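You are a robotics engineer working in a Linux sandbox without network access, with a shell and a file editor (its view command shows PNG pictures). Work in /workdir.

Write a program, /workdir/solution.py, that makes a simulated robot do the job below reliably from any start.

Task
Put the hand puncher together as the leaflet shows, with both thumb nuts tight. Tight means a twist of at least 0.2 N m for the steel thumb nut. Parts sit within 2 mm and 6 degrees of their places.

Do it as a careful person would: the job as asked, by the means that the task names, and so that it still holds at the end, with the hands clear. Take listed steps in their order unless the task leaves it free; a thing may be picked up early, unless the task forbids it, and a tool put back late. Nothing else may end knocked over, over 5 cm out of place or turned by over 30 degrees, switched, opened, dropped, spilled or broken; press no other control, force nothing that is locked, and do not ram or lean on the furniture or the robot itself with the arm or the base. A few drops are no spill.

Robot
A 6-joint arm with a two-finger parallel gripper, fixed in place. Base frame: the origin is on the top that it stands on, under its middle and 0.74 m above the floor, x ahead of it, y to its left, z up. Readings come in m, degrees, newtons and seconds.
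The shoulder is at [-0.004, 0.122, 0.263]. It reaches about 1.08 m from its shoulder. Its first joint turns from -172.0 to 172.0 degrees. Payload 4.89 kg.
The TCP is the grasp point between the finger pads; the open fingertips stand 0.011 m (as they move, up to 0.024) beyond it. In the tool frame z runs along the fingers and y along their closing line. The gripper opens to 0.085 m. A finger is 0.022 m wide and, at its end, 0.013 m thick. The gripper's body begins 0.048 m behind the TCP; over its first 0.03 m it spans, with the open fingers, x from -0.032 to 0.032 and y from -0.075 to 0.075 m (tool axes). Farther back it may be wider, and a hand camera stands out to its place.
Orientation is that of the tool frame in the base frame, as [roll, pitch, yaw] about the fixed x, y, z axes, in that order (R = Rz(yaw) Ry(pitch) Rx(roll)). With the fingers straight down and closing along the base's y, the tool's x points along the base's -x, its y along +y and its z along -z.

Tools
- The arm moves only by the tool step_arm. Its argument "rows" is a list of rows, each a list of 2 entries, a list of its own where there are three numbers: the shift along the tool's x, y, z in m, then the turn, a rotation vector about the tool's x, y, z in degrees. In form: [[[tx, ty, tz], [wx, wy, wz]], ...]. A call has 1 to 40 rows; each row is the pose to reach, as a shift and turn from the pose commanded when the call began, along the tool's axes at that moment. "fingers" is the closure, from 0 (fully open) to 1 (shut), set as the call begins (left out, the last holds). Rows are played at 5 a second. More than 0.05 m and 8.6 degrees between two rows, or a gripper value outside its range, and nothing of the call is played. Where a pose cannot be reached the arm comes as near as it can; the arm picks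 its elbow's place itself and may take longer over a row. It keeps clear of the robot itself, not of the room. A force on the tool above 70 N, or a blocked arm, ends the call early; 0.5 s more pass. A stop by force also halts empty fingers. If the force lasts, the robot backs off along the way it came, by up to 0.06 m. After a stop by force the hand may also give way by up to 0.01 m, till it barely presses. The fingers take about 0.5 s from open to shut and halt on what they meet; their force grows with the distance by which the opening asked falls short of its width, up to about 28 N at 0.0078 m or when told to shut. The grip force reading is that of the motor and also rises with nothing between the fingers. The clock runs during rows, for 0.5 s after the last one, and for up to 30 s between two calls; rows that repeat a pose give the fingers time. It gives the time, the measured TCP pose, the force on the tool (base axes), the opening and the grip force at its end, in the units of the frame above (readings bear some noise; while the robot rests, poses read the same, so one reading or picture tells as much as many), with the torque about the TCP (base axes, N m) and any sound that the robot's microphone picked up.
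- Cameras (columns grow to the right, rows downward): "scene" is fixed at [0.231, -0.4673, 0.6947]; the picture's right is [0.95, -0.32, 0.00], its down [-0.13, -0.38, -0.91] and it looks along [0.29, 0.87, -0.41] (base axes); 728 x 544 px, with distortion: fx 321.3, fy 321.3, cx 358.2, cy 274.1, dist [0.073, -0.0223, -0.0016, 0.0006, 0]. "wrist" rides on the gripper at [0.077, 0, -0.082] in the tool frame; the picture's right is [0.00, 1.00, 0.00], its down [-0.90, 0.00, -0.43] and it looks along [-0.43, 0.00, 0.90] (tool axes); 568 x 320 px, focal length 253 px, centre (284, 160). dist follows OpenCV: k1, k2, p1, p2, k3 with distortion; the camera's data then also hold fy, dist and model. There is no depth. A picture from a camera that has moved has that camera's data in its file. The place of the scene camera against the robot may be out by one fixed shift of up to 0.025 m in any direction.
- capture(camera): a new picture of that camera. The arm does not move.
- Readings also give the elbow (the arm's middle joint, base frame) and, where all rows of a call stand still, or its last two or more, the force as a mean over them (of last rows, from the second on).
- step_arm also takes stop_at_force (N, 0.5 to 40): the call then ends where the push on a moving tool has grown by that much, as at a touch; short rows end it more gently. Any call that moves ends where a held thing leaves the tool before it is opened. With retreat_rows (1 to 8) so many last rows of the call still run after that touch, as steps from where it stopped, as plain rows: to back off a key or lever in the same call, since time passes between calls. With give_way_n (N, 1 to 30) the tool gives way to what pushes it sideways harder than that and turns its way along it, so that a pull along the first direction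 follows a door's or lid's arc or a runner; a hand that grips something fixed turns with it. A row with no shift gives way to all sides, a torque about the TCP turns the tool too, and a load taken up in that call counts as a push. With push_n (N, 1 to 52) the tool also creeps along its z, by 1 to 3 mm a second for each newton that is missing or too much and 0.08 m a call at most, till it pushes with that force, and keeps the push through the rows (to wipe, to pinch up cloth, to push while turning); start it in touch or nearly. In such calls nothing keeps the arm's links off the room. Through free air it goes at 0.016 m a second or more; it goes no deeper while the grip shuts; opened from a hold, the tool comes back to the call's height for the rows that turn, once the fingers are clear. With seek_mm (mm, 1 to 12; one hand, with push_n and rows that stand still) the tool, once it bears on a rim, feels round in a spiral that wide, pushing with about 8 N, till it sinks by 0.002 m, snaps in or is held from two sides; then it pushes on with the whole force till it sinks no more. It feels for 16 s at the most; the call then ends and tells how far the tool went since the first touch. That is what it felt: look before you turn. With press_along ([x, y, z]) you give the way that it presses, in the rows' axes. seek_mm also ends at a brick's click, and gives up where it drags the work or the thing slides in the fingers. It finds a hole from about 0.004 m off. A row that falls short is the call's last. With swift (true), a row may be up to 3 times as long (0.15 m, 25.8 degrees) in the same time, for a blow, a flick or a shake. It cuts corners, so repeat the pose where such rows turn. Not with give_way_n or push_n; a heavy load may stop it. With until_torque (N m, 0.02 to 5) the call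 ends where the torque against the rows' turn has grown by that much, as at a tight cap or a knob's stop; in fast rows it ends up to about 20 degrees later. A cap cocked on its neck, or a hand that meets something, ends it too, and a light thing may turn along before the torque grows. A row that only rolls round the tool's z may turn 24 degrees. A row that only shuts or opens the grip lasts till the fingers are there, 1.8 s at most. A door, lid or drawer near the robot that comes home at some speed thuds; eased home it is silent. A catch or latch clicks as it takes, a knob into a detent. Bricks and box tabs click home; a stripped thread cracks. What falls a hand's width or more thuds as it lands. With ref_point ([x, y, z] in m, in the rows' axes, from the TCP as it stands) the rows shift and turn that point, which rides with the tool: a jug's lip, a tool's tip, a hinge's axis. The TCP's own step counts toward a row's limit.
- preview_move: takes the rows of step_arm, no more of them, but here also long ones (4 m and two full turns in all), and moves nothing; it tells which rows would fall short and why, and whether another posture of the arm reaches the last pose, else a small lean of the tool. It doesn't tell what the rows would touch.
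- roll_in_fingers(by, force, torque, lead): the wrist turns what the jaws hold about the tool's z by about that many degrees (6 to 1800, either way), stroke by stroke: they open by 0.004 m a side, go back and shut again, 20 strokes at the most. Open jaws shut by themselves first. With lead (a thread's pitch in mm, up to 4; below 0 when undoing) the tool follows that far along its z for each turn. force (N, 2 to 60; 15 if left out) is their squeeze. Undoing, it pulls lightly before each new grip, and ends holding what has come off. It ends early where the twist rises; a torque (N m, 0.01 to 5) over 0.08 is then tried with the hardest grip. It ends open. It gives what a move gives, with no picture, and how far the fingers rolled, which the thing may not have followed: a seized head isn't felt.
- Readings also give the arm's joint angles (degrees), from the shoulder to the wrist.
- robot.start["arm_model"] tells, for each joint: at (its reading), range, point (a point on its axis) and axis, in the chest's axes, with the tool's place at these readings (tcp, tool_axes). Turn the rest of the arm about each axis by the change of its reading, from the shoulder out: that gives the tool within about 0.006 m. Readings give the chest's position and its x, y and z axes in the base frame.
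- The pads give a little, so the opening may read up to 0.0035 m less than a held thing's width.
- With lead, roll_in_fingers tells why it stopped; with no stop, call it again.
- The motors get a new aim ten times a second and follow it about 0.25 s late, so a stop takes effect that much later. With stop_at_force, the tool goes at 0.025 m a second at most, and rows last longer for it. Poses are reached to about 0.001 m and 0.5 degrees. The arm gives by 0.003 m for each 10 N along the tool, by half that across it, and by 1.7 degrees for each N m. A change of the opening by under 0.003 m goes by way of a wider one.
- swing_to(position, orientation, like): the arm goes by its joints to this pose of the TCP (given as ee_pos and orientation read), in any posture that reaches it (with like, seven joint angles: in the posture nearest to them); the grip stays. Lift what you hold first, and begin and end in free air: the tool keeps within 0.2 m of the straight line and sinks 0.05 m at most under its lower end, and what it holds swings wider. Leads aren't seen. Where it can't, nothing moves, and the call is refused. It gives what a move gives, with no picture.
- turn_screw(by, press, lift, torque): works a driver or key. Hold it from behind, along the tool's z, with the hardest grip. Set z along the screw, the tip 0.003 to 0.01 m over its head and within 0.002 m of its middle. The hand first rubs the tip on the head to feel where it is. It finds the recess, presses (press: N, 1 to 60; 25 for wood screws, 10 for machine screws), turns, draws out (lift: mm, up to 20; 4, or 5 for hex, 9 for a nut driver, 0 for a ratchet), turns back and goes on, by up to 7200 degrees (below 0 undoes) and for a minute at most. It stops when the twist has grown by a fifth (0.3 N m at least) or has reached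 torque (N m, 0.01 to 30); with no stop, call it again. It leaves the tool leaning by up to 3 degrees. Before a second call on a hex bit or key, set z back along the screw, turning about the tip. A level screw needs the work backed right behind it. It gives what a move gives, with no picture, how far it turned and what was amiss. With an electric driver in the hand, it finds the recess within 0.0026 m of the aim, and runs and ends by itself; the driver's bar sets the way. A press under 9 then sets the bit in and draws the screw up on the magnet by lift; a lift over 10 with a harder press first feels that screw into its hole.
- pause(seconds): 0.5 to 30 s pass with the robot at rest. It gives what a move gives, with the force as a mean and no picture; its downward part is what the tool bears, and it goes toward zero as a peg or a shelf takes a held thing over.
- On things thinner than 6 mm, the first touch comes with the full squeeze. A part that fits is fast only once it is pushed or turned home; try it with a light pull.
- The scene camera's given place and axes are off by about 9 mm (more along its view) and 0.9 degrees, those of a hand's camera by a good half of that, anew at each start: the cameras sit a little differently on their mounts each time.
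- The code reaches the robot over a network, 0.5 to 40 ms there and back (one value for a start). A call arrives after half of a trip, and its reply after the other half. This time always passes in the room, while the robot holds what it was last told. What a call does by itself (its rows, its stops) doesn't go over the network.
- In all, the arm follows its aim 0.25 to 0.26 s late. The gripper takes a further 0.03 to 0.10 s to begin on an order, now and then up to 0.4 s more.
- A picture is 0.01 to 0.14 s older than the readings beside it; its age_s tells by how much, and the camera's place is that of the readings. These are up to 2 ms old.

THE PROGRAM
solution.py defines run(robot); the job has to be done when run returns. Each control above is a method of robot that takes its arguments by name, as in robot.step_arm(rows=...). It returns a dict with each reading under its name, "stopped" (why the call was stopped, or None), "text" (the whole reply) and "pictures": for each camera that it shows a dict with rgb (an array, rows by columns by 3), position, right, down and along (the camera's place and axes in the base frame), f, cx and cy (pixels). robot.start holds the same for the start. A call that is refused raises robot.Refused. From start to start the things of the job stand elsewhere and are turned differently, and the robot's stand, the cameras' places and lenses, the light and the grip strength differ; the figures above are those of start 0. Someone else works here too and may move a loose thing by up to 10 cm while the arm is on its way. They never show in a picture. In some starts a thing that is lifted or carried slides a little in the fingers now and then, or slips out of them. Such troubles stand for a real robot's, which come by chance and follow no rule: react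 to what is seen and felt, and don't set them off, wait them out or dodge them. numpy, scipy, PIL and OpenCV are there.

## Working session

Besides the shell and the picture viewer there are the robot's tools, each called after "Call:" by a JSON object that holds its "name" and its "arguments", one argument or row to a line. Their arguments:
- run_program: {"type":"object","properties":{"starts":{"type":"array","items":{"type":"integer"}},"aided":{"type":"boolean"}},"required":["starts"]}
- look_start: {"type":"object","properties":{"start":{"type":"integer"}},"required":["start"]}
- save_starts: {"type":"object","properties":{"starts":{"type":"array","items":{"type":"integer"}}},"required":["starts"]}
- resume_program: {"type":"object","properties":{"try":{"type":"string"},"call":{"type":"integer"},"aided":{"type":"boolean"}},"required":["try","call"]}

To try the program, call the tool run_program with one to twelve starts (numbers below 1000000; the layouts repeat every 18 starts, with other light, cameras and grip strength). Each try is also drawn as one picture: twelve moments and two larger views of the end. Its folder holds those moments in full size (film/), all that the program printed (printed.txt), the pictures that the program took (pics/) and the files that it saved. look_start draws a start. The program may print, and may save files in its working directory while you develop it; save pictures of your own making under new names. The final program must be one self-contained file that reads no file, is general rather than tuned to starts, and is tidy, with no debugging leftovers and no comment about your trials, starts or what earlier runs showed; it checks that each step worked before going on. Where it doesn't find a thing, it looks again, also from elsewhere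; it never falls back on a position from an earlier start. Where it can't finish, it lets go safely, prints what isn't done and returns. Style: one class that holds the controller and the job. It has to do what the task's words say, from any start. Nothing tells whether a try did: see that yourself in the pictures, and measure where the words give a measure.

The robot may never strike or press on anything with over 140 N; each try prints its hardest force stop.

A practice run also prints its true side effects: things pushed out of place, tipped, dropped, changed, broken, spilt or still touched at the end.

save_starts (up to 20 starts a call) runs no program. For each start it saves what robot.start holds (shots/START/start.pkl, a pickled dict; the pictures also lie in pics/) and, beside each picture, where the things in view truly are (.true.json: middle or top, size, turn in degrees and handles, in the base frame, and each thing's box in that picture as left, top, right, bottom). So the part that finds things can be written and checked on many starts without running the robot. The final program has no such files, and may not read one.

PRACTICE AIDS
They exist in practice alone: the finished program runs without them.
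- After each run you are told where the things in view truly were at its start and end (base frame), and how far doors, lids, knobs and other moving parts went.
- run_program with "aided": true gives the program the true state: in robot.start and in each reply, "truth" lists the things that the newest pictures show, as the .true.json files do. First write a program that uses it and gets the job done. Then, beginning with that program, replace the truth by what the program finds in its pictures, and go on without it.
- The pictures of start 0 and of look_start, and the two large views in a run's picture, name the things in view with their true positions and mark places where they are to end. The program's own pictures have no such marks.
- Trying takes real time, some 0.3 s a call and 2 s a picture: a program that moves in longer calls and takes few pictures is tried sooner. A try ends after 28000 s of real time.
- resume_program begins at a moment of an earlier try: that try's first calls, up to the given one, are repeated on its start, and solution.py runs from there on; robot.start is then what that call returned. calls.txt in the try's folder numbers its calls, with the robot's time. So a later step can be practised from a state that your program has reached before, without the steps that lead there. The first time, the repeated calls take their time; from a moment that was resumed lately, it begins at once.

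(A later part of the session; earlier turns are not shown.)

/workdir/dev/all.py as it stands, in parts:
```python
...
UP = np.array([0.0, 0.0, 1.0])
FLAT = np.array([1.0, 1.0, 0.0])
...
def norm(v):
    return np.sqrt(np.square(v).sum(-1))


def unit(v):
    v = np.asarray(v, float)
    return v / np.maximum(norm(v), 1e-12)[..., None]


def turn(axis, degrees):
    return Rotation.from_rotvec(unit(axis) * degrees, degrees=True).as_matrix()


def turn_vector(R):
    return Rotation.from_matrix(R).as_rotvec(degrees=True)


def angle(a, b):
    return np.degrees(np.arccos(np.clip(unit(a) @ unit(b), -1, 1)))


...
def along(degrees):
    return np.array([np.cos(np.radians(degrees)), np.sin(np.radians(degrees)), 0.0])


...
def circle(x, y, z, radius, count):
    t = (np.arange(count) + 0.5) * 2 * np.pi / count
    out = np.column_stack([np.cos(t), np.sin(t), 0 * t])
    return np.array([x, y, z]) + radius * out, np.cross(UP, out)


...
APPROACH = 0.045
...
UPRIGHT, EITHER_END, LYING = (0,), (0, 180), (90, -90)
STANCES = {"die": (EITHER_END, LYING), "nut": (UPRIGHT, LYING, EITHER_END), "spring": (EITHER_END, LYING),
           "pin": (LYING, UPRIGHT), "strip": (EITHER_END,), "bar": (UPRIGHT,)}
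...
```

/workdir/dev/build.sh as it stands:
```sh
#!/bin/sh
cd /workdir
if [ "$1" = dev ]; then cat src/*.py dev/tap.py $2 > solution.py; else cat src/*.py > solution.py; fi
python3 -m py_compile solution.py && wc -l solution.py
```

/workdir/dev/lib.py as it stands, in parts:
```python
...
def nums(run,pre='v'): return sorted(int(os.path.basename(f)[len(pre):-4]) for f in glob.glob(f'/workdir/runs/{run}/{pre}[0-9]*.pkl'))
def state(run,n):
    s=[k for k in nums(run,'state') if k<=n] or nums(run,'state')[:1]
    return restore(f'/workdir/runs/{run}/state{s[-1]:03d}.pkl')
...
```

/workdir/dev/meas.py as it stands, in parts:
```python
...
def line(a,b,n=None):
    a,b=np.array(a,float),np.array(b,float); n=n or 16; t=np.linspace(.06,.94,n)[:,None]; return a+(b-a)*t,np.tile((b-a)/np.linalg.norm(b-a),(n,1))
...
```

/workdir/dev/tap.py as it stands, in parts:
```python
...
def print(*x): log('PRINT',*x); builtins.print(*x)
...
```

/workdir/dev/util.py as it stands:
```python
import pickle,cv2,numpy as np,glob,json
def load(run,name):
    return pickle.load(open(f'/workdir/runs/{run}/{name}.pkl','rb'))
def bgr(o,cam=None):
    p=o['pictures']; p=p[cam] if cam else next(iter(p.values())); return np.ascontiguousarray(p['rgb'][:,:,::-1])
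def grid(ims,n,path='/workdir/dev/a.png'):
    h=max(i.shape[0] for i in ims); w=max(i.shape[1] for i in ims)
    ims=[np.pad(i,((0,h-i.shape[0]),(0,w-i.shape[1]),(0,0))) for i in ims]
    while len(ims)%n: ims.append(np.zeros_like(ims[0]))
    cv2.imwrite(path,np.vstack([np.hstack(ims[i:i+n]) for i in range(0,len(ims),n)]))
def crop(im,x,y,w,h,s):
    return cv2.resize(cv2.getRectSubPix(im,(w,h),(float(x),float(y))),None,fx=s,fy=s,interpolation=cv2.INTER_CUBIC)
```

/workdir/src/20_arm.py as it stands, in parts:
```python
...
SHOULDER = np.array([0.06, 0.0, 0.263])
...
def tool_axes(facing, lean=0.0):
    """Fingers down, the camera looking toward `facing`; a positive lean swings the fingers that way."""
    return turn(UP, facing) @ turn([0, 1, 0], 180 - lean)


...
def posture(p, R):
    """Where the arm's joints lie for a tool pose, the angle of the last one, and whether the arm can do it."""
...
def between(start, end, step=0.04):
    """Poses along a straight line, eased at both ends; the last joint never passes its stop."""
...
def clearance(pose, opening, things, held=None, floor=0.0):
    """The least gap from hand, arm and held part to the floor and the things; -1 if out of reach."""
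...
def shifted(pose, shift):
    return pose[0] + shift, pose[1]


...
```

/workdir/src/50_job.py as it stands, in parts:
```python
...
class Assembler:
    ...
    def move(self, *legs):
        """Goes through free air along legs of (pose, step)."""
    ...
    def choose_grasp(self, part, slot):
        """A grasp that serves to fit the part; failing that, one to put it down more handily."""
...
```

```bash
cd /workdir; grep -v -E 'overview|see_held|calibrate|locate_base' runs/017_start57/log.txt | cut -c1-130 | sed 's/ cpu[01]$//' | head -90
```

```text
#30 49s survey board 0.73 t0/0 d[-0.1 0.0 -0.5] y0.1, leaflet 0.80 t0/0 d[1.1 -2.3 -0.5] y-0.5, strip 0.91 t0/0 d[-0.0 0.2 -0.5] y
#34 81s inspect nut 0.71 t0/0 d[-0.3 -0.8 -0.6] r0.64 cpu2
#34 81s   axis [-0. -0.  1.]
#34 81s choose_grasp direct False lean 15 slant 15 open 41 cost 1.10 cpu6
#42 100s pick support 0.72 open 26.0 nut t0/1 d[-0.3 -0.9 -0.6] arm [-0.84 -0.04 -1.13]
#47 116s set_down at [642.29  13.13  10.48] tilt 74 low -0.9
#47 116s   put axis [0.47 0.84 0.28]
#52 129s inspect nut 0.58 t89/90 d[1.1 3.6 -0.5] r0.65 cpu2
#52 129s   axis [-0.51 -0.86  0.02]
#52 129s choose_grasp None cpu2
#56 139s inspect nut 0.70 t0/0 d[-0.4 -0.7 -0.6] r0.78 cpu2
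#56 139s   axis [ 0. -0.  1.]
#56 139s choose_grasp direct False lean 15 slant 15 open 41 cost 1.10 cpu5
#64 159s pick support 0.71 open 26.5 nut t0/1 d[-0.4 -0.8 -0.6] arm [ 0.85  0.87 -0.73]
#65 163s     step_arm  stopped in row 19: the held thing left the tool; the commanded pose is  [0.1 0.8 0.7]
#65 163s PRINT Setback: the nut is no longer in the fingers.
#78 187s seated None | support 0.15 colour 0.12 !!nut t0/1 d[-263.3 -34.4 42.1] off [-0.3   0.28 -2.26]
#82 192s seated None | support 0.07 colour 0.17 !!nut t0/1 d[-114.6 14.4 42.4] off [ 0.29 -0.19 -1.91]
#110 226s survey board 0.76 t0/0 d[-0.2 0.0 -0.5] y0.0, leaflet 0.78 t0/0 d[0.8 -2.3 -0.5] y-0.4, nut 0.71 t0/0 d[-0.1 -2.1 -0.7],
#114 246s inspect nut 0.66 t0/0 d[-0.1 0.5 -0.6] r0.70
#114 246s   axis [-0. -0.  1.]
#114 246s choose_grasp direct False lean 15 slant 15 open 41 cost 1.00 cpu2
#120 259s PRINT Setback: the nut is not between the fingers.
#133 281s seated None | support 0.15 colour 0.12 !!nut t0/1 d[-262.0 -34.4 43.0] off [ 0.91  0.21 -1.38]
#137 286s seated None | support 0.06 colour 0.18 !!nut t0/1 d[-114.7 14.1 42.3] off [ 0.31 -0.34 -2.07]
#180 341s survey board 0.74 t0/0 d[-0.0 0.1 -0.5] y0.0, leaflet 0.78 t0/0 d[0.4 -2.3 -0.5] y-0.5, nut 0.77 t0/0 d[-0.1 -1.6 -0.6],
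#184 372s inspect nut 0.65 t0/0 d[-0.1 -1.8 -0.6] r0.70 cpu2
#184 372s   axis [-0. -0.  1.]
#184 372s choose_grasp direct False lean 15 slant 15 open 41 cost 1.06 cpu3
#192 388s pick support 0.67 open 26.1 nut t0/1 d[1.7 -0.7 -0.6] arm [-0.12 -0.93  0.98]
#196 402s set_down at [ 588.39 -107.38   10.59] tilt 74 low -1.1
#196 402s   put axis [0.83 0.48 0.27]
#201 415s inspect nut 0.61 t91/90 d[-0.3 -0.4 -0.6] r0.60 cpu2
#201 415s   axis [ 0.87  0.49 -0.02]
#201 415s choose_grasp direct False lean 56 slant 147 open 41 cost 4.47
#209 432s pick support 0.52 open 26.0 nut t91/90 d[0.0 -0.0 0.5] arm [ 0.51 -0.41 -2.01]
#209 432s PRINT Setback: there is no room to put the nut down.
#209 432s PRINT Setback: there is no room to put the nut down.
#224 458s seated None | support 0.13 colour 0.12 !!nut t0/90 d[-219.9 62.9 37.2] off [-0.15  0.66 -2.13]
#228 463s seated None | support 0.09 colour 0.17 !!nut t0/1 d[-115.1 15.0 42.2] off [-0.16  0.19 -2.1 ]
#286 538s survey board 0.75 t0/0 d[-0.0 0.0 -0.5] y0.0, leaflet 0.78 t0/0 d[0.8 -2.2 -0.5] y-0.5, !!nut 0.69 t99/90 d[-1.6 -0.5 0.
#290 573s inspect nut 0.68 t90/90 d[-0.5 0.8 1.2] r0.60
#290 573s   axis [0.86 0.5  0.  ]
#290 573s choose_grasp direct False lean 57 slant 33 open 41 cost 1.48
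#295 588s     blocked 2.6 None [-0.4  0.3  0.2]
#298 589s pick support 0.58 open 25.8 nut t91/90 d[-0.3 -0.0 1.2] arm [ 1.04 -1.94  1.5 ]
#302 601s set_down at [647.15 -90.63  14.39] tilt 90 low 1.3
#302 601s   put axis [ 0.5   0.87 -0.  ]
#307 612s inspect nut 0.59 t92/90 d[1.4 -0.9 0.2] r0.65
#307 612s   axis [ 0.53  0.85 -0.03]
#307 612s choose_grasp direct False lean 45 slant 135 open 41 cost 6.81
#314 628s     step_arm  stopped in row 2: the held thing left the tool; the commanded pose is   [ 0.4 -0.1  0.2]
#314 628s PRINT Setback: the fingers did not close on the nut.
#327 652s seated None | support 0.12 colour 0.12 !!nut t0/90 d[-221.1 63.8 38.0] off [-0.13  0.42 -1.38]
#331 656s seated None | support 0.11 colour 0.15 !!nut t0/1 d[-115.6 15.3 43.1] off [-0.69  0.74 -1.22]
#389 731s survey board 0.75 t0/0 d[-0.0 0.0 -0.5] y0.0, leaflet 0.77 t0/0 d[0.3 -2.1 -0.5] y-0.5, !!nut 0.75 t0/180 d[-0.5 -0.2 -0
#393 758s inspect nut 0.71 t180/180 d[0.8 0.6 -0.6] r0.67
#393 758s   axis [-0.  0. -1.]
#393 758s choose_grasp direct False lean 57 slant 123 open 41 cost 4.53 cpu10
#401 785s pick support 0.83 open 26.6 nut t180/180 d[0.4 0.5 -0.7] arm [-1.1   0.14 -0.06]
#405 799s set_down at [629.31 -27.54  13.59] tilt 90 low 0.7
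#405 799s   put axis [-0.5  -0.86 -0.  ]
#410 811s inspect nut 0.66 t91/90 d[0.3 -0.4 0.1] r0.63
#410 811s   axis [-0.49 -0.87 -0.02]
#410 811s choose_grasp direct False lean 59 slant 150 open 41 cost 4.86
#418 828s pick support 0.63 open 26.0 nut t91/90 d[-0.1 -0.1 -0.0] arm [-0.79 -0.14  1.27]
#422 841s set_down at [646.97 -79.15  17.89] tilt 164 low 0.1
#422 841s   put axis [-0.24 -0.14 -0.96]
#427 850s inspect nut 0.73 t180/180 d[0.1 -0.1 -0.6] r0.65
#427 850s   axis [ 0.  0. -1.]
#427 850s choose_grasp direct False lean 51 slant 129 open 41 cost 4.63 cpu7
#435 871s pick support 0.74 open 26.8 nut t180/180 d[-0.3 0.1 -0.6] arm [-0.37  0.48 -0.72]
#436 875s     step_arm  stopped in row 16: the held thing left the tool; the commanded pose is  [-0.7 -0.5  1.3]
#436 875s PRINT Setback: the nut is no longer in the fingers.
#449 897s seated None | support 0.16 colour 0.12 !!nut t0/90 d[-220.1 63.1 38.1] off [ 0.93 -0.29 -1.26]
#453 903s seated None | support 0.06 colour 0.17 !!nut t0/90 d[-96.1 40.6 38.2] off [ 0.03 -0.03 -1.1 ]
#511 978s survey board 0.74 t0/0 d[-0.0 0.1 -0.5] y0.0, leaflet 0.79 t0/0 d[0.3 -2.2 -0.5] y-0.5, nut 0.73 t0/0 d[-0.4 -1.2 -0.7],
#515 1001s inspect nut 0.68 t0/0 d[-0.9 0.4 -0.7] r0.66
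#515 1001s   axis [ 0. -0.  1.]
#515 1001s choose_grasp direct False lean 15 slant 15 open 41 cost 1.08 cpu2
#523 1016s pick support 0.58 open 27.4 nut t0/2 d[0.1 -0.1 -0.7] arm [0.42 0.88 1.18]
#527 1031s set_down at [651.83 -77.21  11.26] tilt 74 low -0.3
#527 1031s   put axis [-0.83 -0.48  0.28]
#532 1043s inspect nut 0.65 t91/90 d[-0.2 -0.5 0.4] r0.65
#532 1043s   axis [-0.86 -0.51 -0.02]
#532 1043s choose_grasp direct False lean 40 slant 129 open 41 cost 6.73
#540 1059s pick support 0.73 open 26.5 nut t92/90 d[0.7 0.1 1.1] arm [ 0.13 -0.93  0.91]
#540 1059s PRINT Setback: there is no room to put the nut down.
#540 1059s PRINT Setback: there is no room to put the nut down.
#554 1082s seated None | support 0.13 colour 0.13 !!nut t0/90 d[-220.2 63.3 37.8] off [ 0.66 -0.02 -1.52]
```

```bash
cd /workdir; grep -v -E 'overview|see_held|calibrate|locate_base|seated|survey' runs/017_start56/log.txt | cut -c1-130 | sed 's/ cpu[01]$//' | head -80
```

```text
#35 88s inspect nut 0.73 t0/0 d[-0.4 -0.4 -0.7] r0.67 cpu2
#35 88s   axis [-0. -0.  1.]
#35 88s choose_grasp direct False lean 15 slant 15 open 41 cost 1.02 cpu4
#43 106s pick support 0.63 open 26.4 nut t0/0 d[-0.1 -0.2 -0.6] arm [-0.6  -1.12  0.08]
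#47 119s set_down at [ 517.45 -355.24   11.27] tilt 74 low -0.3
#47 119s   put axis [-0.96  0.01  0.28]
#52 132s inspect nut 0.65 t91/90 d[-0.2 -0.4 -0.8] r0.62 cpu2
#52 132s   axis [-1.    0.   -0.02]
#52 132s choose_grasp direct False lean 53 slant 144 open 41 cost 4.41
#60 149s pick support 0.58 open 26.8 nut t92/90 d[0.9 -0.2 -1.1] arm [ 0.08 -0.78  0.04]
#64 162s set_down at [ 511.34 -356.41   18.54] tilt 164 low 0.9
#64 162s   put axis [-0.24  0.14 -0.96]
#69 171s inspect nut 0.73 t180/180 d[0.5 -0.9 -0.7] r0.62 cpu2
#69 171s   axis [ 0.  0. -1.]
#69 171s choose_grasp direct False lean 57 slant 123 open 41 cost 4.52 cpu12
#77 199s pick support 0.70 open 26.0 nut t180/180 d[0.6 0.0 -0.7] arm [ 0.49  0.02 -0.06]
#81 212s set_down at [ 502.41 -353.99   13.27] tilt 90 low 0.2
#81 212s   put axis [ 1. -0. -0.]
#86 224s inspect nut 0.65 t91/90 d[-0.0 -0.4 0.4] r0.61
#86 224s   axis [ 1.   -0.04 -0.01]
#86 224s choose_grasp direct False lean 34 slant 57 open 41 cost 2.20
#94 238s pick support 0.60 open 26.5 nut t91/90 d[0.1 0.1 0.7] arm [ 0.05  0.47 -0.06]
#95 244s     SOUND ['out of reach, approached as far as the arm can: row 24 (row 24: the arm would meet the rob']
#96 245s     SOUND ['out of reach, approached as far as the arm can: row 2 (row 2: the arm would meet the robot']
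#96 245s PRINT Setback: something lies where the nut was to be put down.
#97 246s     SOUND ['out of reach, approached as far as the arm can: row 2 (row 2: the arm would meet the robot']
#98 247s     SOUND ['out of reach, approached as far as the arm can: row 2 (row 2: the arm would meet the robot']
#98 247s PRINT Setback: something lies where the nut was to be put down.
#99 248s     SOUND ['out of reach, approached as far as the arm can: row 2 (row 2: the arm would meet the robot']
#149 337s inspect nut 0.71 t0/0 d[0.5 0.1 -0.6] r0.74
#149 337s   axis [-0. -0.  1.]
#149 337s choose_grasp direct False lean 15 slant 15 open 41 cost 1.04 cpu3
#156 351s pick support 0.64 open 26.7 nut t0/2 d[0.7 -0.6 -0.5] arm [0.01 0.38 0.17]
#160 364s set_down at [ 499.09 -408.93   10.58] tilt 74 low -1.1
#160 364s   put axis [0.83 0.48 0.27]
#165 377s inspect nut 0.63 t89/90 d[0.9 0.7 -0.4] r0.65 cpu2
#165 377s   axis [0.88 0.47 0.02]
#165 377s choose_grasp None
#169 385s inspect nut 0.78 t180/180 d[-0.5 -0.7 -0.7] r0.57
#169 385s   axis [ 0.  0. -1.]
#169 385s choose_grasp direct False lean 57 slant 123 open 41 cost 4.35 cpu10
#171 402s     SOUND ['out of reach, approached as far as the arm can: row 17 (row 17: the arm would meet the rob']
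#172 403s     SOUND ['out of reach, approached as far as the arm can: row 3 (row 3: the arm would meet the robot']
#173 404s     SOUND ['out of reach, approached as far as the arm can: row 3 (row 3: the arm would meet the robot']
#174 405s     SOUND ['out of reach, approached as far as the arm can: row 1 (row 1: the arm would meet the robot']
#174 405s     blocked 74.7 None [0.3 0.2 0.1]
#174 405s PRINT Setback: something is in the way to the nut.
#239 518s inspect nut 0.75 t180/180 d[-0.7 -0.9 -0.7] r0.57
#239 518s   axis [ 0.  0. -1.]
#239 518s choose_grasp direct False lean 57 slant 123 open 41 cost 4.45 cpu9
#247 542s pick support 0.73 open 26.9 nut t180/180 d[0.7 0.4 -0.6] arm [-0.03  0.28 -0.06]
#251 556s set_down at [ 458.99 -311.72   13.65] tilt 90 low 0.8
#251 556s   put axis [ 0.87 -0.5  -0.  ]
#256 568s inspect nut 0.65 t91/90 d[-0.1 -0.2 0.3] r0.55 cpu2
#256 568s   axis [ 0.85 -0.53 -0.01]
#256 568s choose_grasp direct False lean 53 slant 144 open 41 cost 4.96
#259 583s     SOUND ['out of reach, approached as far as the arm can: row 27 (row 27: the arm would meet the rob']
#260 584s     SOUND ['out of reach, approached as far as the arm can: row 3 (row 3: the arm would meet the robot']
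#261 585s     SOUND ['out of reach, approached as far as the arm can: row 3 (row 3: the arm would meet the robot']
#262 586s     SOUND ['out of reach, approached as far as the arm can: row 1 (row 1: the arm would meet the robot']
#262 586s     blocked 82.0 None [ 0.5 -0.4  0.5]
#262 586s PRINT Setback: something is in the way to the nut.
#342 720s inspect nut 0.63 t91/90 d[0.1 0.1 0.1] r0.55 cpu2
#342 720s   axis [ 0.87 -0.5  -0.01]
#342 720s choose_grasp direct False lean 55 slant 36 open 41 cost 1.66
#350 738s pick support 0.58 open 25.9 nut t91/90 d[0.6 0.1 0.3] arm [-0.55 -0.83  1.21]
#354 748s set_down at [ 453.67 -311.16   13.41] tilt 90 low 0.4
#354 748s   put axis [ 0.87 -0.5   0.  ]
#359 760s inspect nut 0.64 t90/90 d[-0.0 -0.3 0.3] r0.55
#359 760s   axis [ 0.85 -0.53 -0.  ]
#359 760s choose_grasp direct False lean 54 slant 144 open 41 cost 4.96
#362 775s     SOUND ['out of reach, approached as far as the arm can: row 26 (row 26: the arm would meet the rob']
#363 776s     SOUND ['out of reach, approached as far as the arm can: row 3 (row 3: the arm would meet the robot']
#364 777s     SOUND ['out of reach, approached as far as the arm can: row 2 (row 2: the arm would meet the robot']
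#365 778s     SOUND ['out of reach, approached as far as the arm can: row 4 (row 4: the arm would meet the robot']
#365 778s     blocked 82.7 None [ 0.2  0.3 -0.5]
#365 778s PRINT Setback: something is in the way to the nut.
#445 908s inspect nut 0.70 t91/90 d[-0.6 -0.9 0.8] r0.55
#445 908s   axis [ 0.86 -0.51 -0.02]
#445 908s choose_grasp direct False lean 55 slant 36 open 41 cost 1.49
```

```bash
cd /workdir; sed -n '94,99p;170,174p;259,262p' runs/017_start56/calls.txt | cut -c1-420
```

```text
94 238.4 s capture
95 243.9 s step_arm
96 244.8 s step_arm
97 245.8 s step_arm
98 246.7 s step_arm
99 247.6 s step_arm
170 397.8 s step_arm
171 401.7 s step_arm
172 402.8 s step_arm
173 403.9 s step_arm
174 404.6 s step_arm
259 582.8 s step_arm
260 583.9 s step_arm
261 585.0 s step_arm
262 585.7 s step_arm
```

```bash
cd /workdir/dev; cat > t31.py <<'E'
from lib import *
run='017_start56'
T={}
for n in nums(run):
    o=pickle.load(open(f'/workdir/runs/{run}/v{n:03d}.pkl','rb'))
    for t in o.get('truth',[]):
        if t['name']=='punch pin' and t['centre'][0]<.7:
            k=tuple(np.round(t['centre'],2))
            if k not in T: T[k]=n; print(n,t['centre'],t['tilt'])
    st=o['state']; p=np.array(st['ee_pos']); R=Rotation.from_euler('xyz',st['orientation'],degrees=True).as_matrix()
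    if angle(R[:,2],-UP)>40: a=posture(p,R); print(n,p,R[:,2],'span %.3f roll %.0f'%(a.span,a.roll),st['joint angles'])
for n,st in ((169,LYING),(256,(180,))):
    a=state(run,n); part=a.loose[-1]; STANCES['nut']=(st,); g,_=a.choose_grasp(part,None)
    for pose in (g.pose,shifted(g.pose,-APPROACH*g.R[:,2])):
        b=posture(*pose); print(n,pose[0],pose[1][:,2],pose[1][:,0],'span %.3f roll %.0f'%(b.span,b.roll),b.joints)
E
python3 t31.py
```

```text
4 [0.556, -0.448, 0.024] 0
58 [ 0.519 -0.347  0.025] [-0.795  0.003 -0.606] span 0.657 roll -26 [-38.5, 56.9, 0.0, 73.0, 84.0, 119.6, -25.6]
60 [ 0.519 -0.347  0.025] [-0.801  0.003 -0.599] span 0.659 roll -25 [-38.5, 57.2, 0.0, 72.6, 83.4, 119.7, -25.3]
75 [ 0.527 -0.352  0.024] [-0.81  -0.219 -0.545] span 0.645 roll -33 [-34.9, 57.2, 0.0, 75.7, 88.2, 130.0, -33.2]
77 [ 0.527 -0.352  0.024] [-0.81  -0.219 -0.545] span 0.645 roll -33 [-34.9, 57.2, 0.0, 75.7, 88.2, 130.0, -33.2]
113 [ 0.688 -0.239  0.089] [-0.672  0.219 -0.707] span 0.764 roll -8 [-29.4, 65.0, 0.0, 41.6, 62.2, 98.0, -7.7]
115 [ 0.569 -0.139  0.089] [-0.673  0.23  -0.703] span 0.619 roll -6 [-27.2, 45.0, 0.0, 81.5, 81.5, 95.8, -6.0]
163 [0.596, -0.544, 0.015] 93
188 [ 0.687 -0.239  0.09 ] [-0.671  0.226 -0.706] span 0.764 roll -8 [-29.6, 65.0, 0.0, 41.5, 61.9, 97.7, -7.9]
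190 [ 0.57  -0.138  0.089] [-0.67   0.224 -0.708] span 0.619 roll -6 [-27.0, 44.9, 0.0, 81.7, 82.0, 96.0, -5.7]
245 [ 0.485 -0.318  0.024] [-0.841 -0.001 -0.542] span 0.629 roll -23 [-37.8, 55.0, 0.0, 79.4, 83.6, 121.0, -22.9]
247 [ 0.485 -0.318  0.024] [-0.841 -0.001 -0.542] span 0.629 roll -23 [-37.8, 55.0, 0.0, 79.4, 83.6, 121.0, -22.9]
276 [ 0.687 -0.238  0.089] [-0.675  0.227 -0.702] span 0.765 roll -8 [-29.5, 65.2, 0.0, 41.3, 61.6, 97.7, -7.6]
278 [ 0.569 -0.139  0.089] [-0.671  0.23  -0.705] span 0.619 roll -6 [-27.2, 45.0, 0.0, 81.6, 81.7, 95.9, -6.1]
348 [ 0.481 -0.32   0.026] [-0.708  0.406 -0.578] span 0.654 roll -9 [-45.8, 56.3, 0.0, 73.8, 76.6, 103.0, -9.4]
350 [ 0.481 -0.32   0.026] [-0.713  0.405 -0.572] span 0.655 roll -9 [-45.8, 56.6, 0.0, 73.4, 76.0, 103.2, -9.1]
379 [ 0.687 -0.239  0.09 ] [-0.668  0.22  -0.711] span 0.762 roll -8 [-29.5, 64.5, 0.0, 42.4, 62.8, 97.9, -7.7]
381 [ 0.57  -0.139  0.09 ] [-0.672  0.231 -0.703] span 0.620 roll -6 [-27.2, 45.0, 0.0, 81.4, 81.4, 95.9, -6.2]
451 [ 0.471 -0.324  0.026] [-0.711  0.417 -0.566] span 0.651 roll -9 [-46.7, 56.2, 0.0, 74.4, 76.2, 103.4, -9.3]
453 [ 0.471 -0.323  0.026] [-0.711  0.417 -0.566] span 0.650 roll -9 [-46.7, 56.1, 0.0, 74.6, 76.3, 103.4, -9.3]
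482 [ 0.688 -0.24   0.089] [-0.67   0.222 -0.708] span 0.764 roll -8 [-29.5, 65.1, 0.0, 41.5, 62.2, 97.9, -7.6]
484 [ 0.569 -0.138  0.09 ] [-0.673  0.231 -0.702] span 0.619 roll -6 [-27.2, 45.0, 0.0, 81.5, 81.4, 95.9, -6.2]
552 [ 0.473 -0.325  0.026] [-0.678  0.398 -0.618] span 0.638 roll -10 [-47.0, 54.1, 0.0, 77.4, 80.9, 102.9, -10.4]
554 [ 0.473 -0.325  0.026] [-0.678  0.398 -0.618] span 0.638 roll -10 [-47.0, 54.1, 0.0, 77.4, 80.9, 102.9, -10.4]
583 [ 0.687 -0.238  0.089] [-0.668  0.221 -0.711] span 0.762 roll -8 [-29.5, 64.6, 0.0, 42.4, 62.8, 97.8, -8.0]
585 [ 0.571 -0.139  0.091] [-0.674  0.222 -0.705] span 0.621 roll -6 [-26.9, 45.0, 0.0, 81.2, 81.4, 96.2, -6.0]
655 [ 0.472 -0.324  0.025] [-0.679  0.427 -0.598] span 0.644 roll -9 [-47.3, 55.1, 0.0, 76.1, 78.8, 102.1, -9.1]
657 [ 0.472 -0.324  0.025] [-0.679  0.427 -0.598] span 0.644 roll -9 [-47.3, 55.1, 0.0, 76.1, 78.8, 102.1, -9.1]
169 [ 0.458 -0.31   0.024] [ 0.726 -0.419 -0.545] [ 0.472 -0.272  0.839] span 0.279 roll 156 [array([ 0.282, -0.209,  0.155]), array([ 0.259, -0.149,  0.079]), array([ 0.134, -0.196,  0.079]), array([ 0.198, -0.368,  0.425])]
169 [ 0.425 -0.291  0.048] [ 0.726 -0.419 -0.545] [ 0.472 -0.272  0.839] span 0.227 roll 151 [array([ 0.249, -0.19 ,  0.18 ]), array([ 0.232, -0.125,  0.106]), array([ 0.102, -0.159,  0.106]), array([ 0.161, -0.38 ,  0.425])]
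256 [ 0.457 -0.305  0.025] [ 0.682 -0.423 -0.597] [ 0.507 -0.314  0.802] span 0.269 roll 157 [array([ 0.292, -0.202,  0.169]), array([ 0.266, -0.141,  0.095]), array([ 0.143, -0.193,  0.095]), array([ 0.211, -0.352,  0.447])]
256 [ 0.427 -0.286  0.052] [ 0.682 -0.423 -0.597] [ 0.507 -0.314  0.802] span 0.218 roll 153 [array([ 0.262, -0.183,  0.196]), array([ 0.24 , -0.117,  0.124]), array([ 0.113, -0.159,  0.124]), array([ 0.179, -0.36 ,  0.454])]
```

```bash
cd /workdir; cat > dev/lab4.py <<'E'

def run(robot):
    a=Assembler(robot); rng=np.random.default_rng(0); out=[]
    for way in (-45,-10,20):
        a.move(((.55*along(way)+.3*UP,tool_axes(way)),.04))
        k=0
        while k<130:
            lean=rng.uniform(0,62); facing=way+rng.uniform(-60,60); p=rng.uniform(.3,.65)*along(way+rng.uniform(-10,10))+rng.uniform(.02,.12)*UP
            R=tool_axes(facing,lean)
            if rng.random()<.5: R=R@turn(UP,180)
            b=posture(p,R)
            if not b.possible or b.span>.33 or clearance((p,R),.04,[])<0: continue
            k+=1
            P=between(a.pose,(p,R)); P=P[::max(1,len(P)//8)]+P[-1:]
            rows=[]; prev=a.pose
            P=[q for q in P if norm(turn_vector(a.R.T@q[1]))<178]
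            o=robot.preview_move(rows=[[((q-a.p)@a.R).tolist(),turn_vector(a.R.T@S).tolist()] for q,S in P])
            out.append((p,R,o['text']))
    pickle.dump(out,open('prev.pkl','wb'))
    for o in out[:6]: builtins.print(o[2][:300])
E
dev/build.sh dev dev/lab4.py
```

```text
1730 solution.py
```

Call:
{"name": "run_program", "arguments": {
  "starts": [56],
  "aided": true
}}

```text
start 56: the program ran to its end; ended at 11 s after 393 calls; force stops 0; side effects: none; picture: runs/018_start56/film.png
truly, at the start (base frame, m): hand punch base middle [0.541, -0.181, 0.027], turned -40.0 degrees; stop strip middle [0.902, -0.59, 0.014], turned 135.0 degrees; guide bar middle [0.756, -0.559, 0.016], turned 135.0 degrees; punch die middle [0.744, -0.627, 0.009], turned -57.0 degrees; rubber spring middle [0.601, -0.418, 0.01], turned 167.0 degrees; punch pin middle [0.556, -0.448, 0.024], turned 158.0 degrees; punch die middle [0.646, -0.318, 0.009], turned 143.0 degrees; rubber spring middle [0.825, -0.489, 0.019], turned -92.0 degrees; punch pin middle [0.924, -0.497, 0.033], turned 89.0 degrees; steel thumb nut middle [0.584, -0.334, 0.008], turned 81.0 degrees; steel thumb nut middle [0.696, -0.242, 0.008], turned -34.0 degrees; punch parts board middle [0.778, -0.481, 0.021], turned 135.0 degrees; leaflet middle [0.529, -0.66, 0.133], turned 141.0 degrees
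truly, at the end (base frame, m): hand punch base middle [0.541, -0.181, 0.027], turned -40.0 degrees; stop strip middle [0.902, -0.59, 0.014], turned 135.0 degrees; guide bar middle [0.756, -0.559, 0.016], turned 135.0 degrees; punch die middle [0.744, -0.627, 0.009], turned -57.0 degrees; rubber spring middle [0.601, -0.418, 0.01], turned 167.0 degrees; punch pin middle [0.556, -0.448, 0.024], turned 158.0 degrees; punch die middle [0.646, -0.318, 0.009], turned 143.0 degrees; rubber spring middle [0.825, -0.489, 0.019], turned -92.0 degrees; punch pin middle [0.924, -0.497, 0.033], turned 89.0 degrees; steel thumb nut middle [0.584, -0.334, 0.008], turned 81.0 degrees; steel thumb nut middle [0.696, -0.242, 0.008], turned -34.0 degrees
truly, parts that move: plate cleaner flip lid turns from 0 (shut) to 140 (open) degrees: 125 at the start, 125 to 125 on the way, 125 at the end
every row is in reach
every row is in reach
would fall short: row 10, 11, 12 (row 10: the arm would meet the robot's body; short by 0.005 m and 1.0 degrees; no clear posture reaches the last pose from here; it does with the tool turned by [-5.0, 11.0, -9.0] degrees about the base axes)
every row is in reach
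every row is in reach
every row is in reach
```

```bash
cd /workdir/dev; cat > t32.py <<'E'
from lib import *
import re
D=pickle.load(open('/workdir/runs/018_start56/prev.pkl','rb'))
print(Counter(re.sub(r'[\d.,\[\]-]+','',d[2])[:90] for d in D))
im=np.full((800,1600,3),255,np.uint8)
for p,R,t in D:
    b=posture(p,R); k=b.joints[2]; bad='every row' not in t
    for j,(rho,z) in enumerate(((norm((k-SHOULDER)*FLAT),k[2]),(norm(k*FLAT),k[2]))):
        cv2.circle(im,(int(j*800+rho*2000),int(800-z*1800)),5,(0,0,255) if bad else (0,160,0),-1)
for j in (0,800):
    for x in np.arange(0,.4,.05): cv2.line(im,(int(j+x*2000),0),(int(j+x*2000),800),(200,200,200)); cv2.putText(im,'%.2f'%x,(int(j+x*2000),795),0,.5,(0,0,0))
for z in np.arange(0,.44,.05): cv2.line(im,(0,int(800-z*1800)),(1600,int(800-z*1800)),(200,200,200)); cv2.putText(im,'%.2f'%z,(0,int(800-z*1800)),0,.5,(0,0,0))
cv2.imwrite('a.png',im)
E
python3 t32.py
```

```text
Counter({'every row is in reach': 285, "would fall short: row   (row : the arm would meet the robot's body; short by  m and  degre": 32, "would fall short: row    (row : the arm would meet the robot's body; short by  m and  degr": 28, "would fall short: row     (row : the arm would meet the robot's body; short by  m and  deg": 20, 'would fall short: row   (row : joint  at its end ( is at the shoulder); short by  m and  d': 14, "would fall short: row      (row : the arm would meet the robot's body; short by  m and  de": 4, "would fall short: row  (row : the arm would meet the robot's body; short by  m and  degree": 2, 'would fall short: row  (row : joint  at its end ( is at the shoulder); short by  m and  de': 2, "would fall short: row       (row : the arm would meet the robot's body; short by  m and  d": 2, 'would fall short: row    (row : joint  at its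 end ( is at the shoulder); short by  m and  ': 1})
```

View /workdir/dev/a.png

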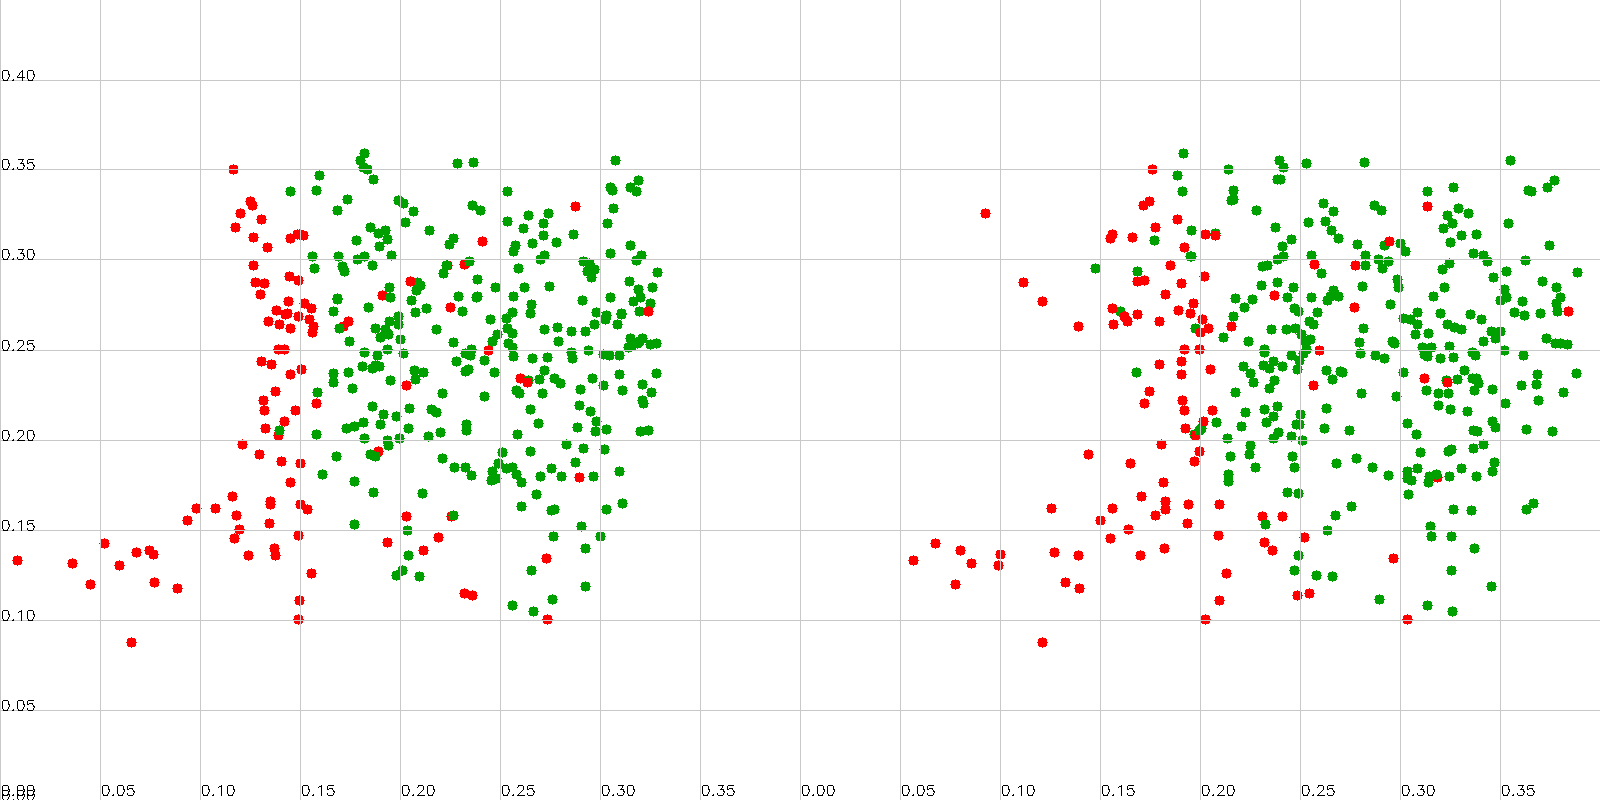

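```bash
cd /workdir/dev; cat > t33.py <<'E'
from lib import *
D=pickle.load(open('/workdir/runs/018_start56/prev.pkl','rb'))
for p,R,t in D:
    b=posture(p,R); k=b.joints[2]; bad='every row' not in t; rho=norm((k-SHOULDER)*FLAT)
    if bad and rho>.16: print('%.3f z%.3f roll %.0f lean %.0f'%(rho,k[2],b.roll,angle(R[:,2],-UP)),t[17:130])
E
python3 t33.py
```

```text
0.232 z0.115 roll -13 lean 59  row 10, 11, 12, 13 (row 10: the arm would meet the robot's body; short by 0.006 m and 1.0 degrees; no clear post
0.174 z0.266 roll -126 lean 50  row 15, 16 (row 15: the arm would meet the robot's body; short by 0.009 m and 1.0 degrees; no clear posture reac
0.244 z0.250 roll 155 lean 22  row 10, 11 (row 10: joint 6 at its end (1 is at the shoulder); short by 0.003 m and 26.0 degrees; another postur
0.274 z0.100 roll -10 lean 57  row 10, 11, 12, 13 (row 10: the arm would meet the robot's body; short by 0.004 m and 1.0 degrees; no clear post
0.189 z0.194 roll 153 lean 47  row 10, 11 (row 10: joint 6 at its end (1 is at the shoulder); short by 0.003 m and 26.0 degrees; another postur
0.194 z0.143 roll 28 lean 46  row 12, 13, 14 (row 12: the arm would meet the robot's body; short by 0.007 m and 2.0 degrees; no clear posture 
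0.203 z0.157 roll 155 lean 42  row 10, 11 (row 10: the arm would meet the robot's body; short by 0.009 m and 6.0 degrees; no clear posture reac
0.290 z0.179 roll 170 lean 50  row 10, 11 (row 10: joint 6 at its end (1 is at the shoulder); short by 0.001 m and 13.0 degrees; another postur
0.232 z0.297 roll 169 lean 20  row 10, 11 (row 10: joint 6 at its end (1 is at the shoulder); short by 0.002 m and 15.0 degrees; another postur
0.172 z0.263 roll 32 lean 53  row 7, 8, 9, 10 (row 7: the arm would meet the robot's body; short by 0.007 m and 4.0 degrees; no clear posture 
0.273 z0.134 roll -23 lean 46  row 10, 11 (row 10: the arm would meet the robot's body; short by 0.013 m and 2.0 degrees; no clear posture reac
0.226 z0.158 roll 141 lean 42  row 10, 11 (row 10: the arm would meet the robot's body; short by 0.009 m and 6.0 degrees; no clear posture reac
0.236 z0.114 roll -28 lean 54  row 10, 11, 12 (row 10: the arm would meet the robot's body; short by 0.021 m and 4.0 degrees; no clear posture 
0.212 z0.139 roll -23 lean 47  row 9, 10, 11 (row 9: the arm would meet the robot's body; short by 0.01 m and 2.0 degrees; no clear posture rea
0.288 z0.330 roll 167 lean 0  row 10, 11 (row 10: joint 6 at its end (1 is at the shoulder); short by 0.002 m and 17.0 degrees; another postur
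0.205 z0.288 roll 19 lean 61  row 7, 8, 9, 10 (row 7: the arm would meet the robot's body; short by 0.041 m and 21.0 degrees; no clear posture
0.260 z0.234 roll 164 lean 33  row 10 (row 10: joint 6 at its end (1 is at the shoulder); short by 0.002 m and 19.0 degrees; another posture of
0.191 z0.280 roll 163 lean 29  row 10, 11, 12 (row 10: joint 6 at its end (1 is at the shoulder); short by 0.003 m and 29.0 degrees; another po
0.225 z0.274 roll 166 lean 7  row 10, 11 (row 10: joint 6 at its end (1 is at the shoulder); short by 0.002 m and 17.0 degrees; another postur
0.219 z0.146 roll 95 lean 62  row 9, 10 (row 9: the arm would meet the robot's body; short by 0.014 m and 9.0 degrees; no clear posture reache
0.224 z0.297 roll 167 lean 3  row 10, 11 (row 10: joint 6 at its end (1 is at the shoulder); short by 0.002 m and 16.0 degrees; another postur
0.241 z0.310 roll 165 lean 9  row 10, 11 (row 10: joint 6 at its end (1 is at the shoulder); short by 0.002 m and 20.0 degrees; another postur
0.203 z0.230 roll 164 lean 27  row 10 (row 10: joint 6 at its end (1 is at the shoulder); short by 0.003 m and 18.0 degrees; another posture of
0.264 z0.232 roll 170 lean 21  row 10, 11 (row 10: joint 6 at its end (1 is at the shoulder); short by 0.002 m and 16.0 degrees; another postur
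0.324 z0.272 roll 164 lean 12  row 10, 11 (row 10: joint 6 at its end (1 is at the shoulder); short by 0.003 m and 18.0 degrees; another postur
```

```bash
cd /workdir/dev; cat > t33.py <<'E'
from lib import *
D=pickle.load(open('/workdir/runs/018_start56/prev.pkl','rb'))
def seg(x,a,b): t=np.clip((x-a)@(b-a)/((b-a)@(b-a)),0,1); return norm(x-a-t*(b-a))
rows=[]
for p,R,t in D:
    if 'joint 6' in t: continue
    b=posture(p,R); w,m,k,e=b.joints; bad='every row' not in t; rho=norm((k-SHOULDER)*FLAT)
    left=unit(m-k)
    if rho>.16: rows.append((bad,rho,k,m,w,min(seg(x,SHOULDER+.138*left,e+.138*left) for x in (w,m)),b.roll,angle(R[:,2],-UP)))
for r in rows:
    if r[0] or r[2][2]<.165 or r[5]<.16: print(int(r[0]),'%.3f'%r[1],r[2],r[3],r[4],'ua %.3f roll %.0f lean %.0f'%r[5:])
H=[]
for run in sorted(os.path.basename(p) for p in glob.glob('/workdir/runs/01[2-6]_start*')):
    for n in nums(run):
        st=pickle.load(open(f'/workdir/runs/{run}/v{n:03d}.pkl','rb'))['state']
        p=np.array(st['ee_pos']); R=Rotation.from_euler('xyz',st['orientation'],degrees=True).as_matrix(); k=posture(p,R).joints[2]
        H.append((norm((k-SHOULDER)*FLAT),k[2]))
H=np.array(H); print(len(H)); print(H[np.argsort(H[:,0])[:14]].T); L=H[H[:,1]<.19]; print(L[np.argsort(L[:,0])[:12]].T)
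E
python3 t33.py | sort -k1,1 -s
```

```text
 [0.176 0.176 0.186 0.185 0.184 0.185 0.183 0.139 0.139 0.184 0.188 0.132]]
 [0.416 0.392 0.332 0.331 0.331 0.331 0.332 0.427 0.427 0.428 0.428 0.427 0.429 0.427]]
0 0.167 [ 0.013 -0.16   0.271] [ 0.141 -0.198  0.271] [ 0.114 -0.291  0.249] ua 0.154 roll -106 lean 53
0 0.261 [ 0.099 -0.258  0.163] [ 0.231 -0.238  0.163] [ 0.245 -0.33   0.201] ua 0.250 roll 116 lean 61
0 0.291 [ 0.154 -0.275  0.152] [ 0.281 -0.232  0.152] [ 0.303 -0.298  0.224] ua 0.267 roll 147 lean 59
0 0.300 [ 0.111 -0.296  0.146] [ 0.243 -0.273  0.146] [ 0.254 -0.335  0.223] ua 0.265 roll -25 lean 58
0 0.170 [ 0.116 -0.16   0.262] [ 0.243 -0.115  0.262] [ 0.271 -0.194  0.317] ua 0.157 roll 11 lean 34
0 0.293 [ 0.265 -0.209  0.14 ] [ 0.361 -0.115  0.14 ] [ 0.421 -0.177  0.191] ua 0.280 roll 47 lean 49
0 0.276 [ 0.094 -0.274  0.111] [ 0.227 -0.257  0.111] [ 0.236 -0.326  0.183] ua 0.256 roll 156 lean 52
0 0.256 [ 0.301 -0.087  0.108] [0.347 0.039 0.108] [0.409 0.017 0.183] ua 0.238 roll -151 lean 59
0 0.227 [ 0.198 -0.181  0.158] [ 0.304 -0.099  0.158] [ 0.355 -0.166  0.212] ua 0.227 roll 142 lean 44
0 0.311 [ 0.343 -0.13   0.165] [ 0.399 -0.009  0.165] [ 0.472 -0.043  0.224] ua 0.286 roll -2 lean 36
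0 0.169 [ 0.188 -0.11   0.279] [ 0.275 -0.009  0.279] [ 0.345 -0.069  0.317] ua 0.156 roll -18 lean 24
0 0.204 [ 0.201 -0.148  0.136] [ 0.298 -0.055  0.136] [ 0.36  -0.121  0.179] ua 0.219 roll 120 lean 59
0 0.169 [ 0.22  -0.053  0.278] [0.262 0.074 0.278] [0.35  0.044 0.317] ua 0.156 roll -142 lean 29
0 0.201 [ 0.203 -0.141  0.128] [ 0.297 -0.046  0.128] [ 0.345 -0.094  0.201] ua 0.193 roll 158 lean 53
0 0.277 [ 0.276 -0.173  0.147] [ 0.36  -0.068  0.147] [ 0.419 -0.115  0.212] ua 0.264 roll -18 lean 44
0 0.177 [0.218 0.08  0.153] [0.158 0.2   0.153] [0.223 0.233 0.221] ua 0.177 roll -157 lean 48
0 0.267 [0.323 0.046 0.105] [0.299 0.178 0.105] [0.363 0.19  0.181] ua 0.243 roll 165 lean 52
0 0.167 [ 0.221 -0.043  0.237] [0.256 0.086 0.237] [0.347 0.062 0.27 ] ua 0.156 roll -26 lean 21
0 0.204 [0.262 0.027 0.15 ] [0.244 0.16  0.15 ] [0.311 0.169 0.223] ua 0.194 roll -4 lean 48
0 0.276 [ 0.335 -0.014  0.161] [0.342 0.12  0.161] [0.417 0.116 0.227] ua 0.262 roll -11 lean 42
0 0.266 [0.325 0.012 0.128] [0.319 0.146 0.128] [0.374 0.149 0.211] ua 0.230 roll 167 lean 59
0 0.210 [ 0.255 -0.078  0.124] [0.305 0.046 0.124] [0.378 0.017 0.186] ua 0.217 roll 140 lean 54
0 0.277 [0.279 0.169 0.162] [0.197 0.275 0.162] [0.263 0.326 0.217] ua 0.263 roll 49 lean 57
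0 0.303 [0.363 0.015 0.161] [0.356 0.149 0.161] [0.429 0.153 0.23 ] ua 0.281 roll 11 lean 44
0 0.198 [0.258 0.012 0.125] [0.25  0.145 0.125] [0.318 0.149 0.198] ua 0.192 roll 15 lean 49
0 0.293 [0.312 0.15  0.118] [0.243 0.265 0.118] [0.307 0.302 0.186] ua 0.273 roll -147 lean 54
0 0.167 [ 0.227 -0.006  0.232] [0.231 0.128 0.232] [0.321 0.125 0.277] ua 0.157 roll -38 lean 35
1 0.232 [ 0.122 -0.224  0.115] [ 0.251 -0.188  0.115] [ 0.266 -0.242  0.198] ua 0.205 roll -13 lean 59
1 0.174 [ 0.002 -0.164  0.266] [ 0.128 -0.209  0.266] [ 0.098 -0.293  0.221] ua 0.161 roll -126 lean 50
1 0.274 [ 0.174 -0.249  0.1  ] [ 0.296 -0.193  0.1  ] [ 0.319 -0.245  0.182] ua 0.239 roll -10 lean 57
1 0.194 [ 0.166 -0.163  0.143] [ 0.278 -0.09   0.143] [ 0.32  -0.154  0.207] ua 0.199 roll 28 lean 46
1 0.203 [ 0.132 -0.19   0.157] [ 0.257 -0.142  0.157] [ 0.286 -0.217  0.218] ua 0.209 roll 155 lean 42
1 0.172 [-0.055 -0.128  0.263] [ 0.045 -0.217  0.263] [-0.005 -0.272  0.196] ua 0.159 roll 32 lean 53
1 0.273 [ 0.143 -0.26   0.134] [ 0.271 -0.219  0.134] [ 0.293 -0.291  0.2  ] ua 0.261 roll -23 lean 46
1 0.226 [ 0.091 -0.224  0.158] [ 0.223 -0.206  0.158] [ 0.235 -0.29   0.21 ] ua 0.226 roll 141 lean 42
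1 0.236 [ 0.08  -0.236  0.114] [ 0.214 -0.224  0.114] [ 0.22  -0.295  0.185] ua 0.227 roll -28 lean 54
1 0.212 [ 0.121 -0.203  0.139] [ 0.25  -0.164  0.139] [ 0.271 -0.235  0.206] ua 0.210 roll -23 lean 47
1 0.205 [-0.085 -0.146  0.288] [ 0.011 -0.24   0.288] [-0.029 -0.28   0.205] ua 0.190 roll 19 lean 61
1 0.219 [ 0.16  -0.195  0.146] [ 0.279 -0.134  0.146] [ 0.324 -0.223  0.154] ua 0.226 roll 95 lean 62
2324
[[0.186 0.188 0.191 0.195 0.196 0.196 0.197 0.2   0.2   0.2   0.2   0.201 0.201 0.202]
[[0.448 0.448 0.562 0.574 0.604 0.604 0.624 0.787 0.787 0.788 0.789 0.793]
```

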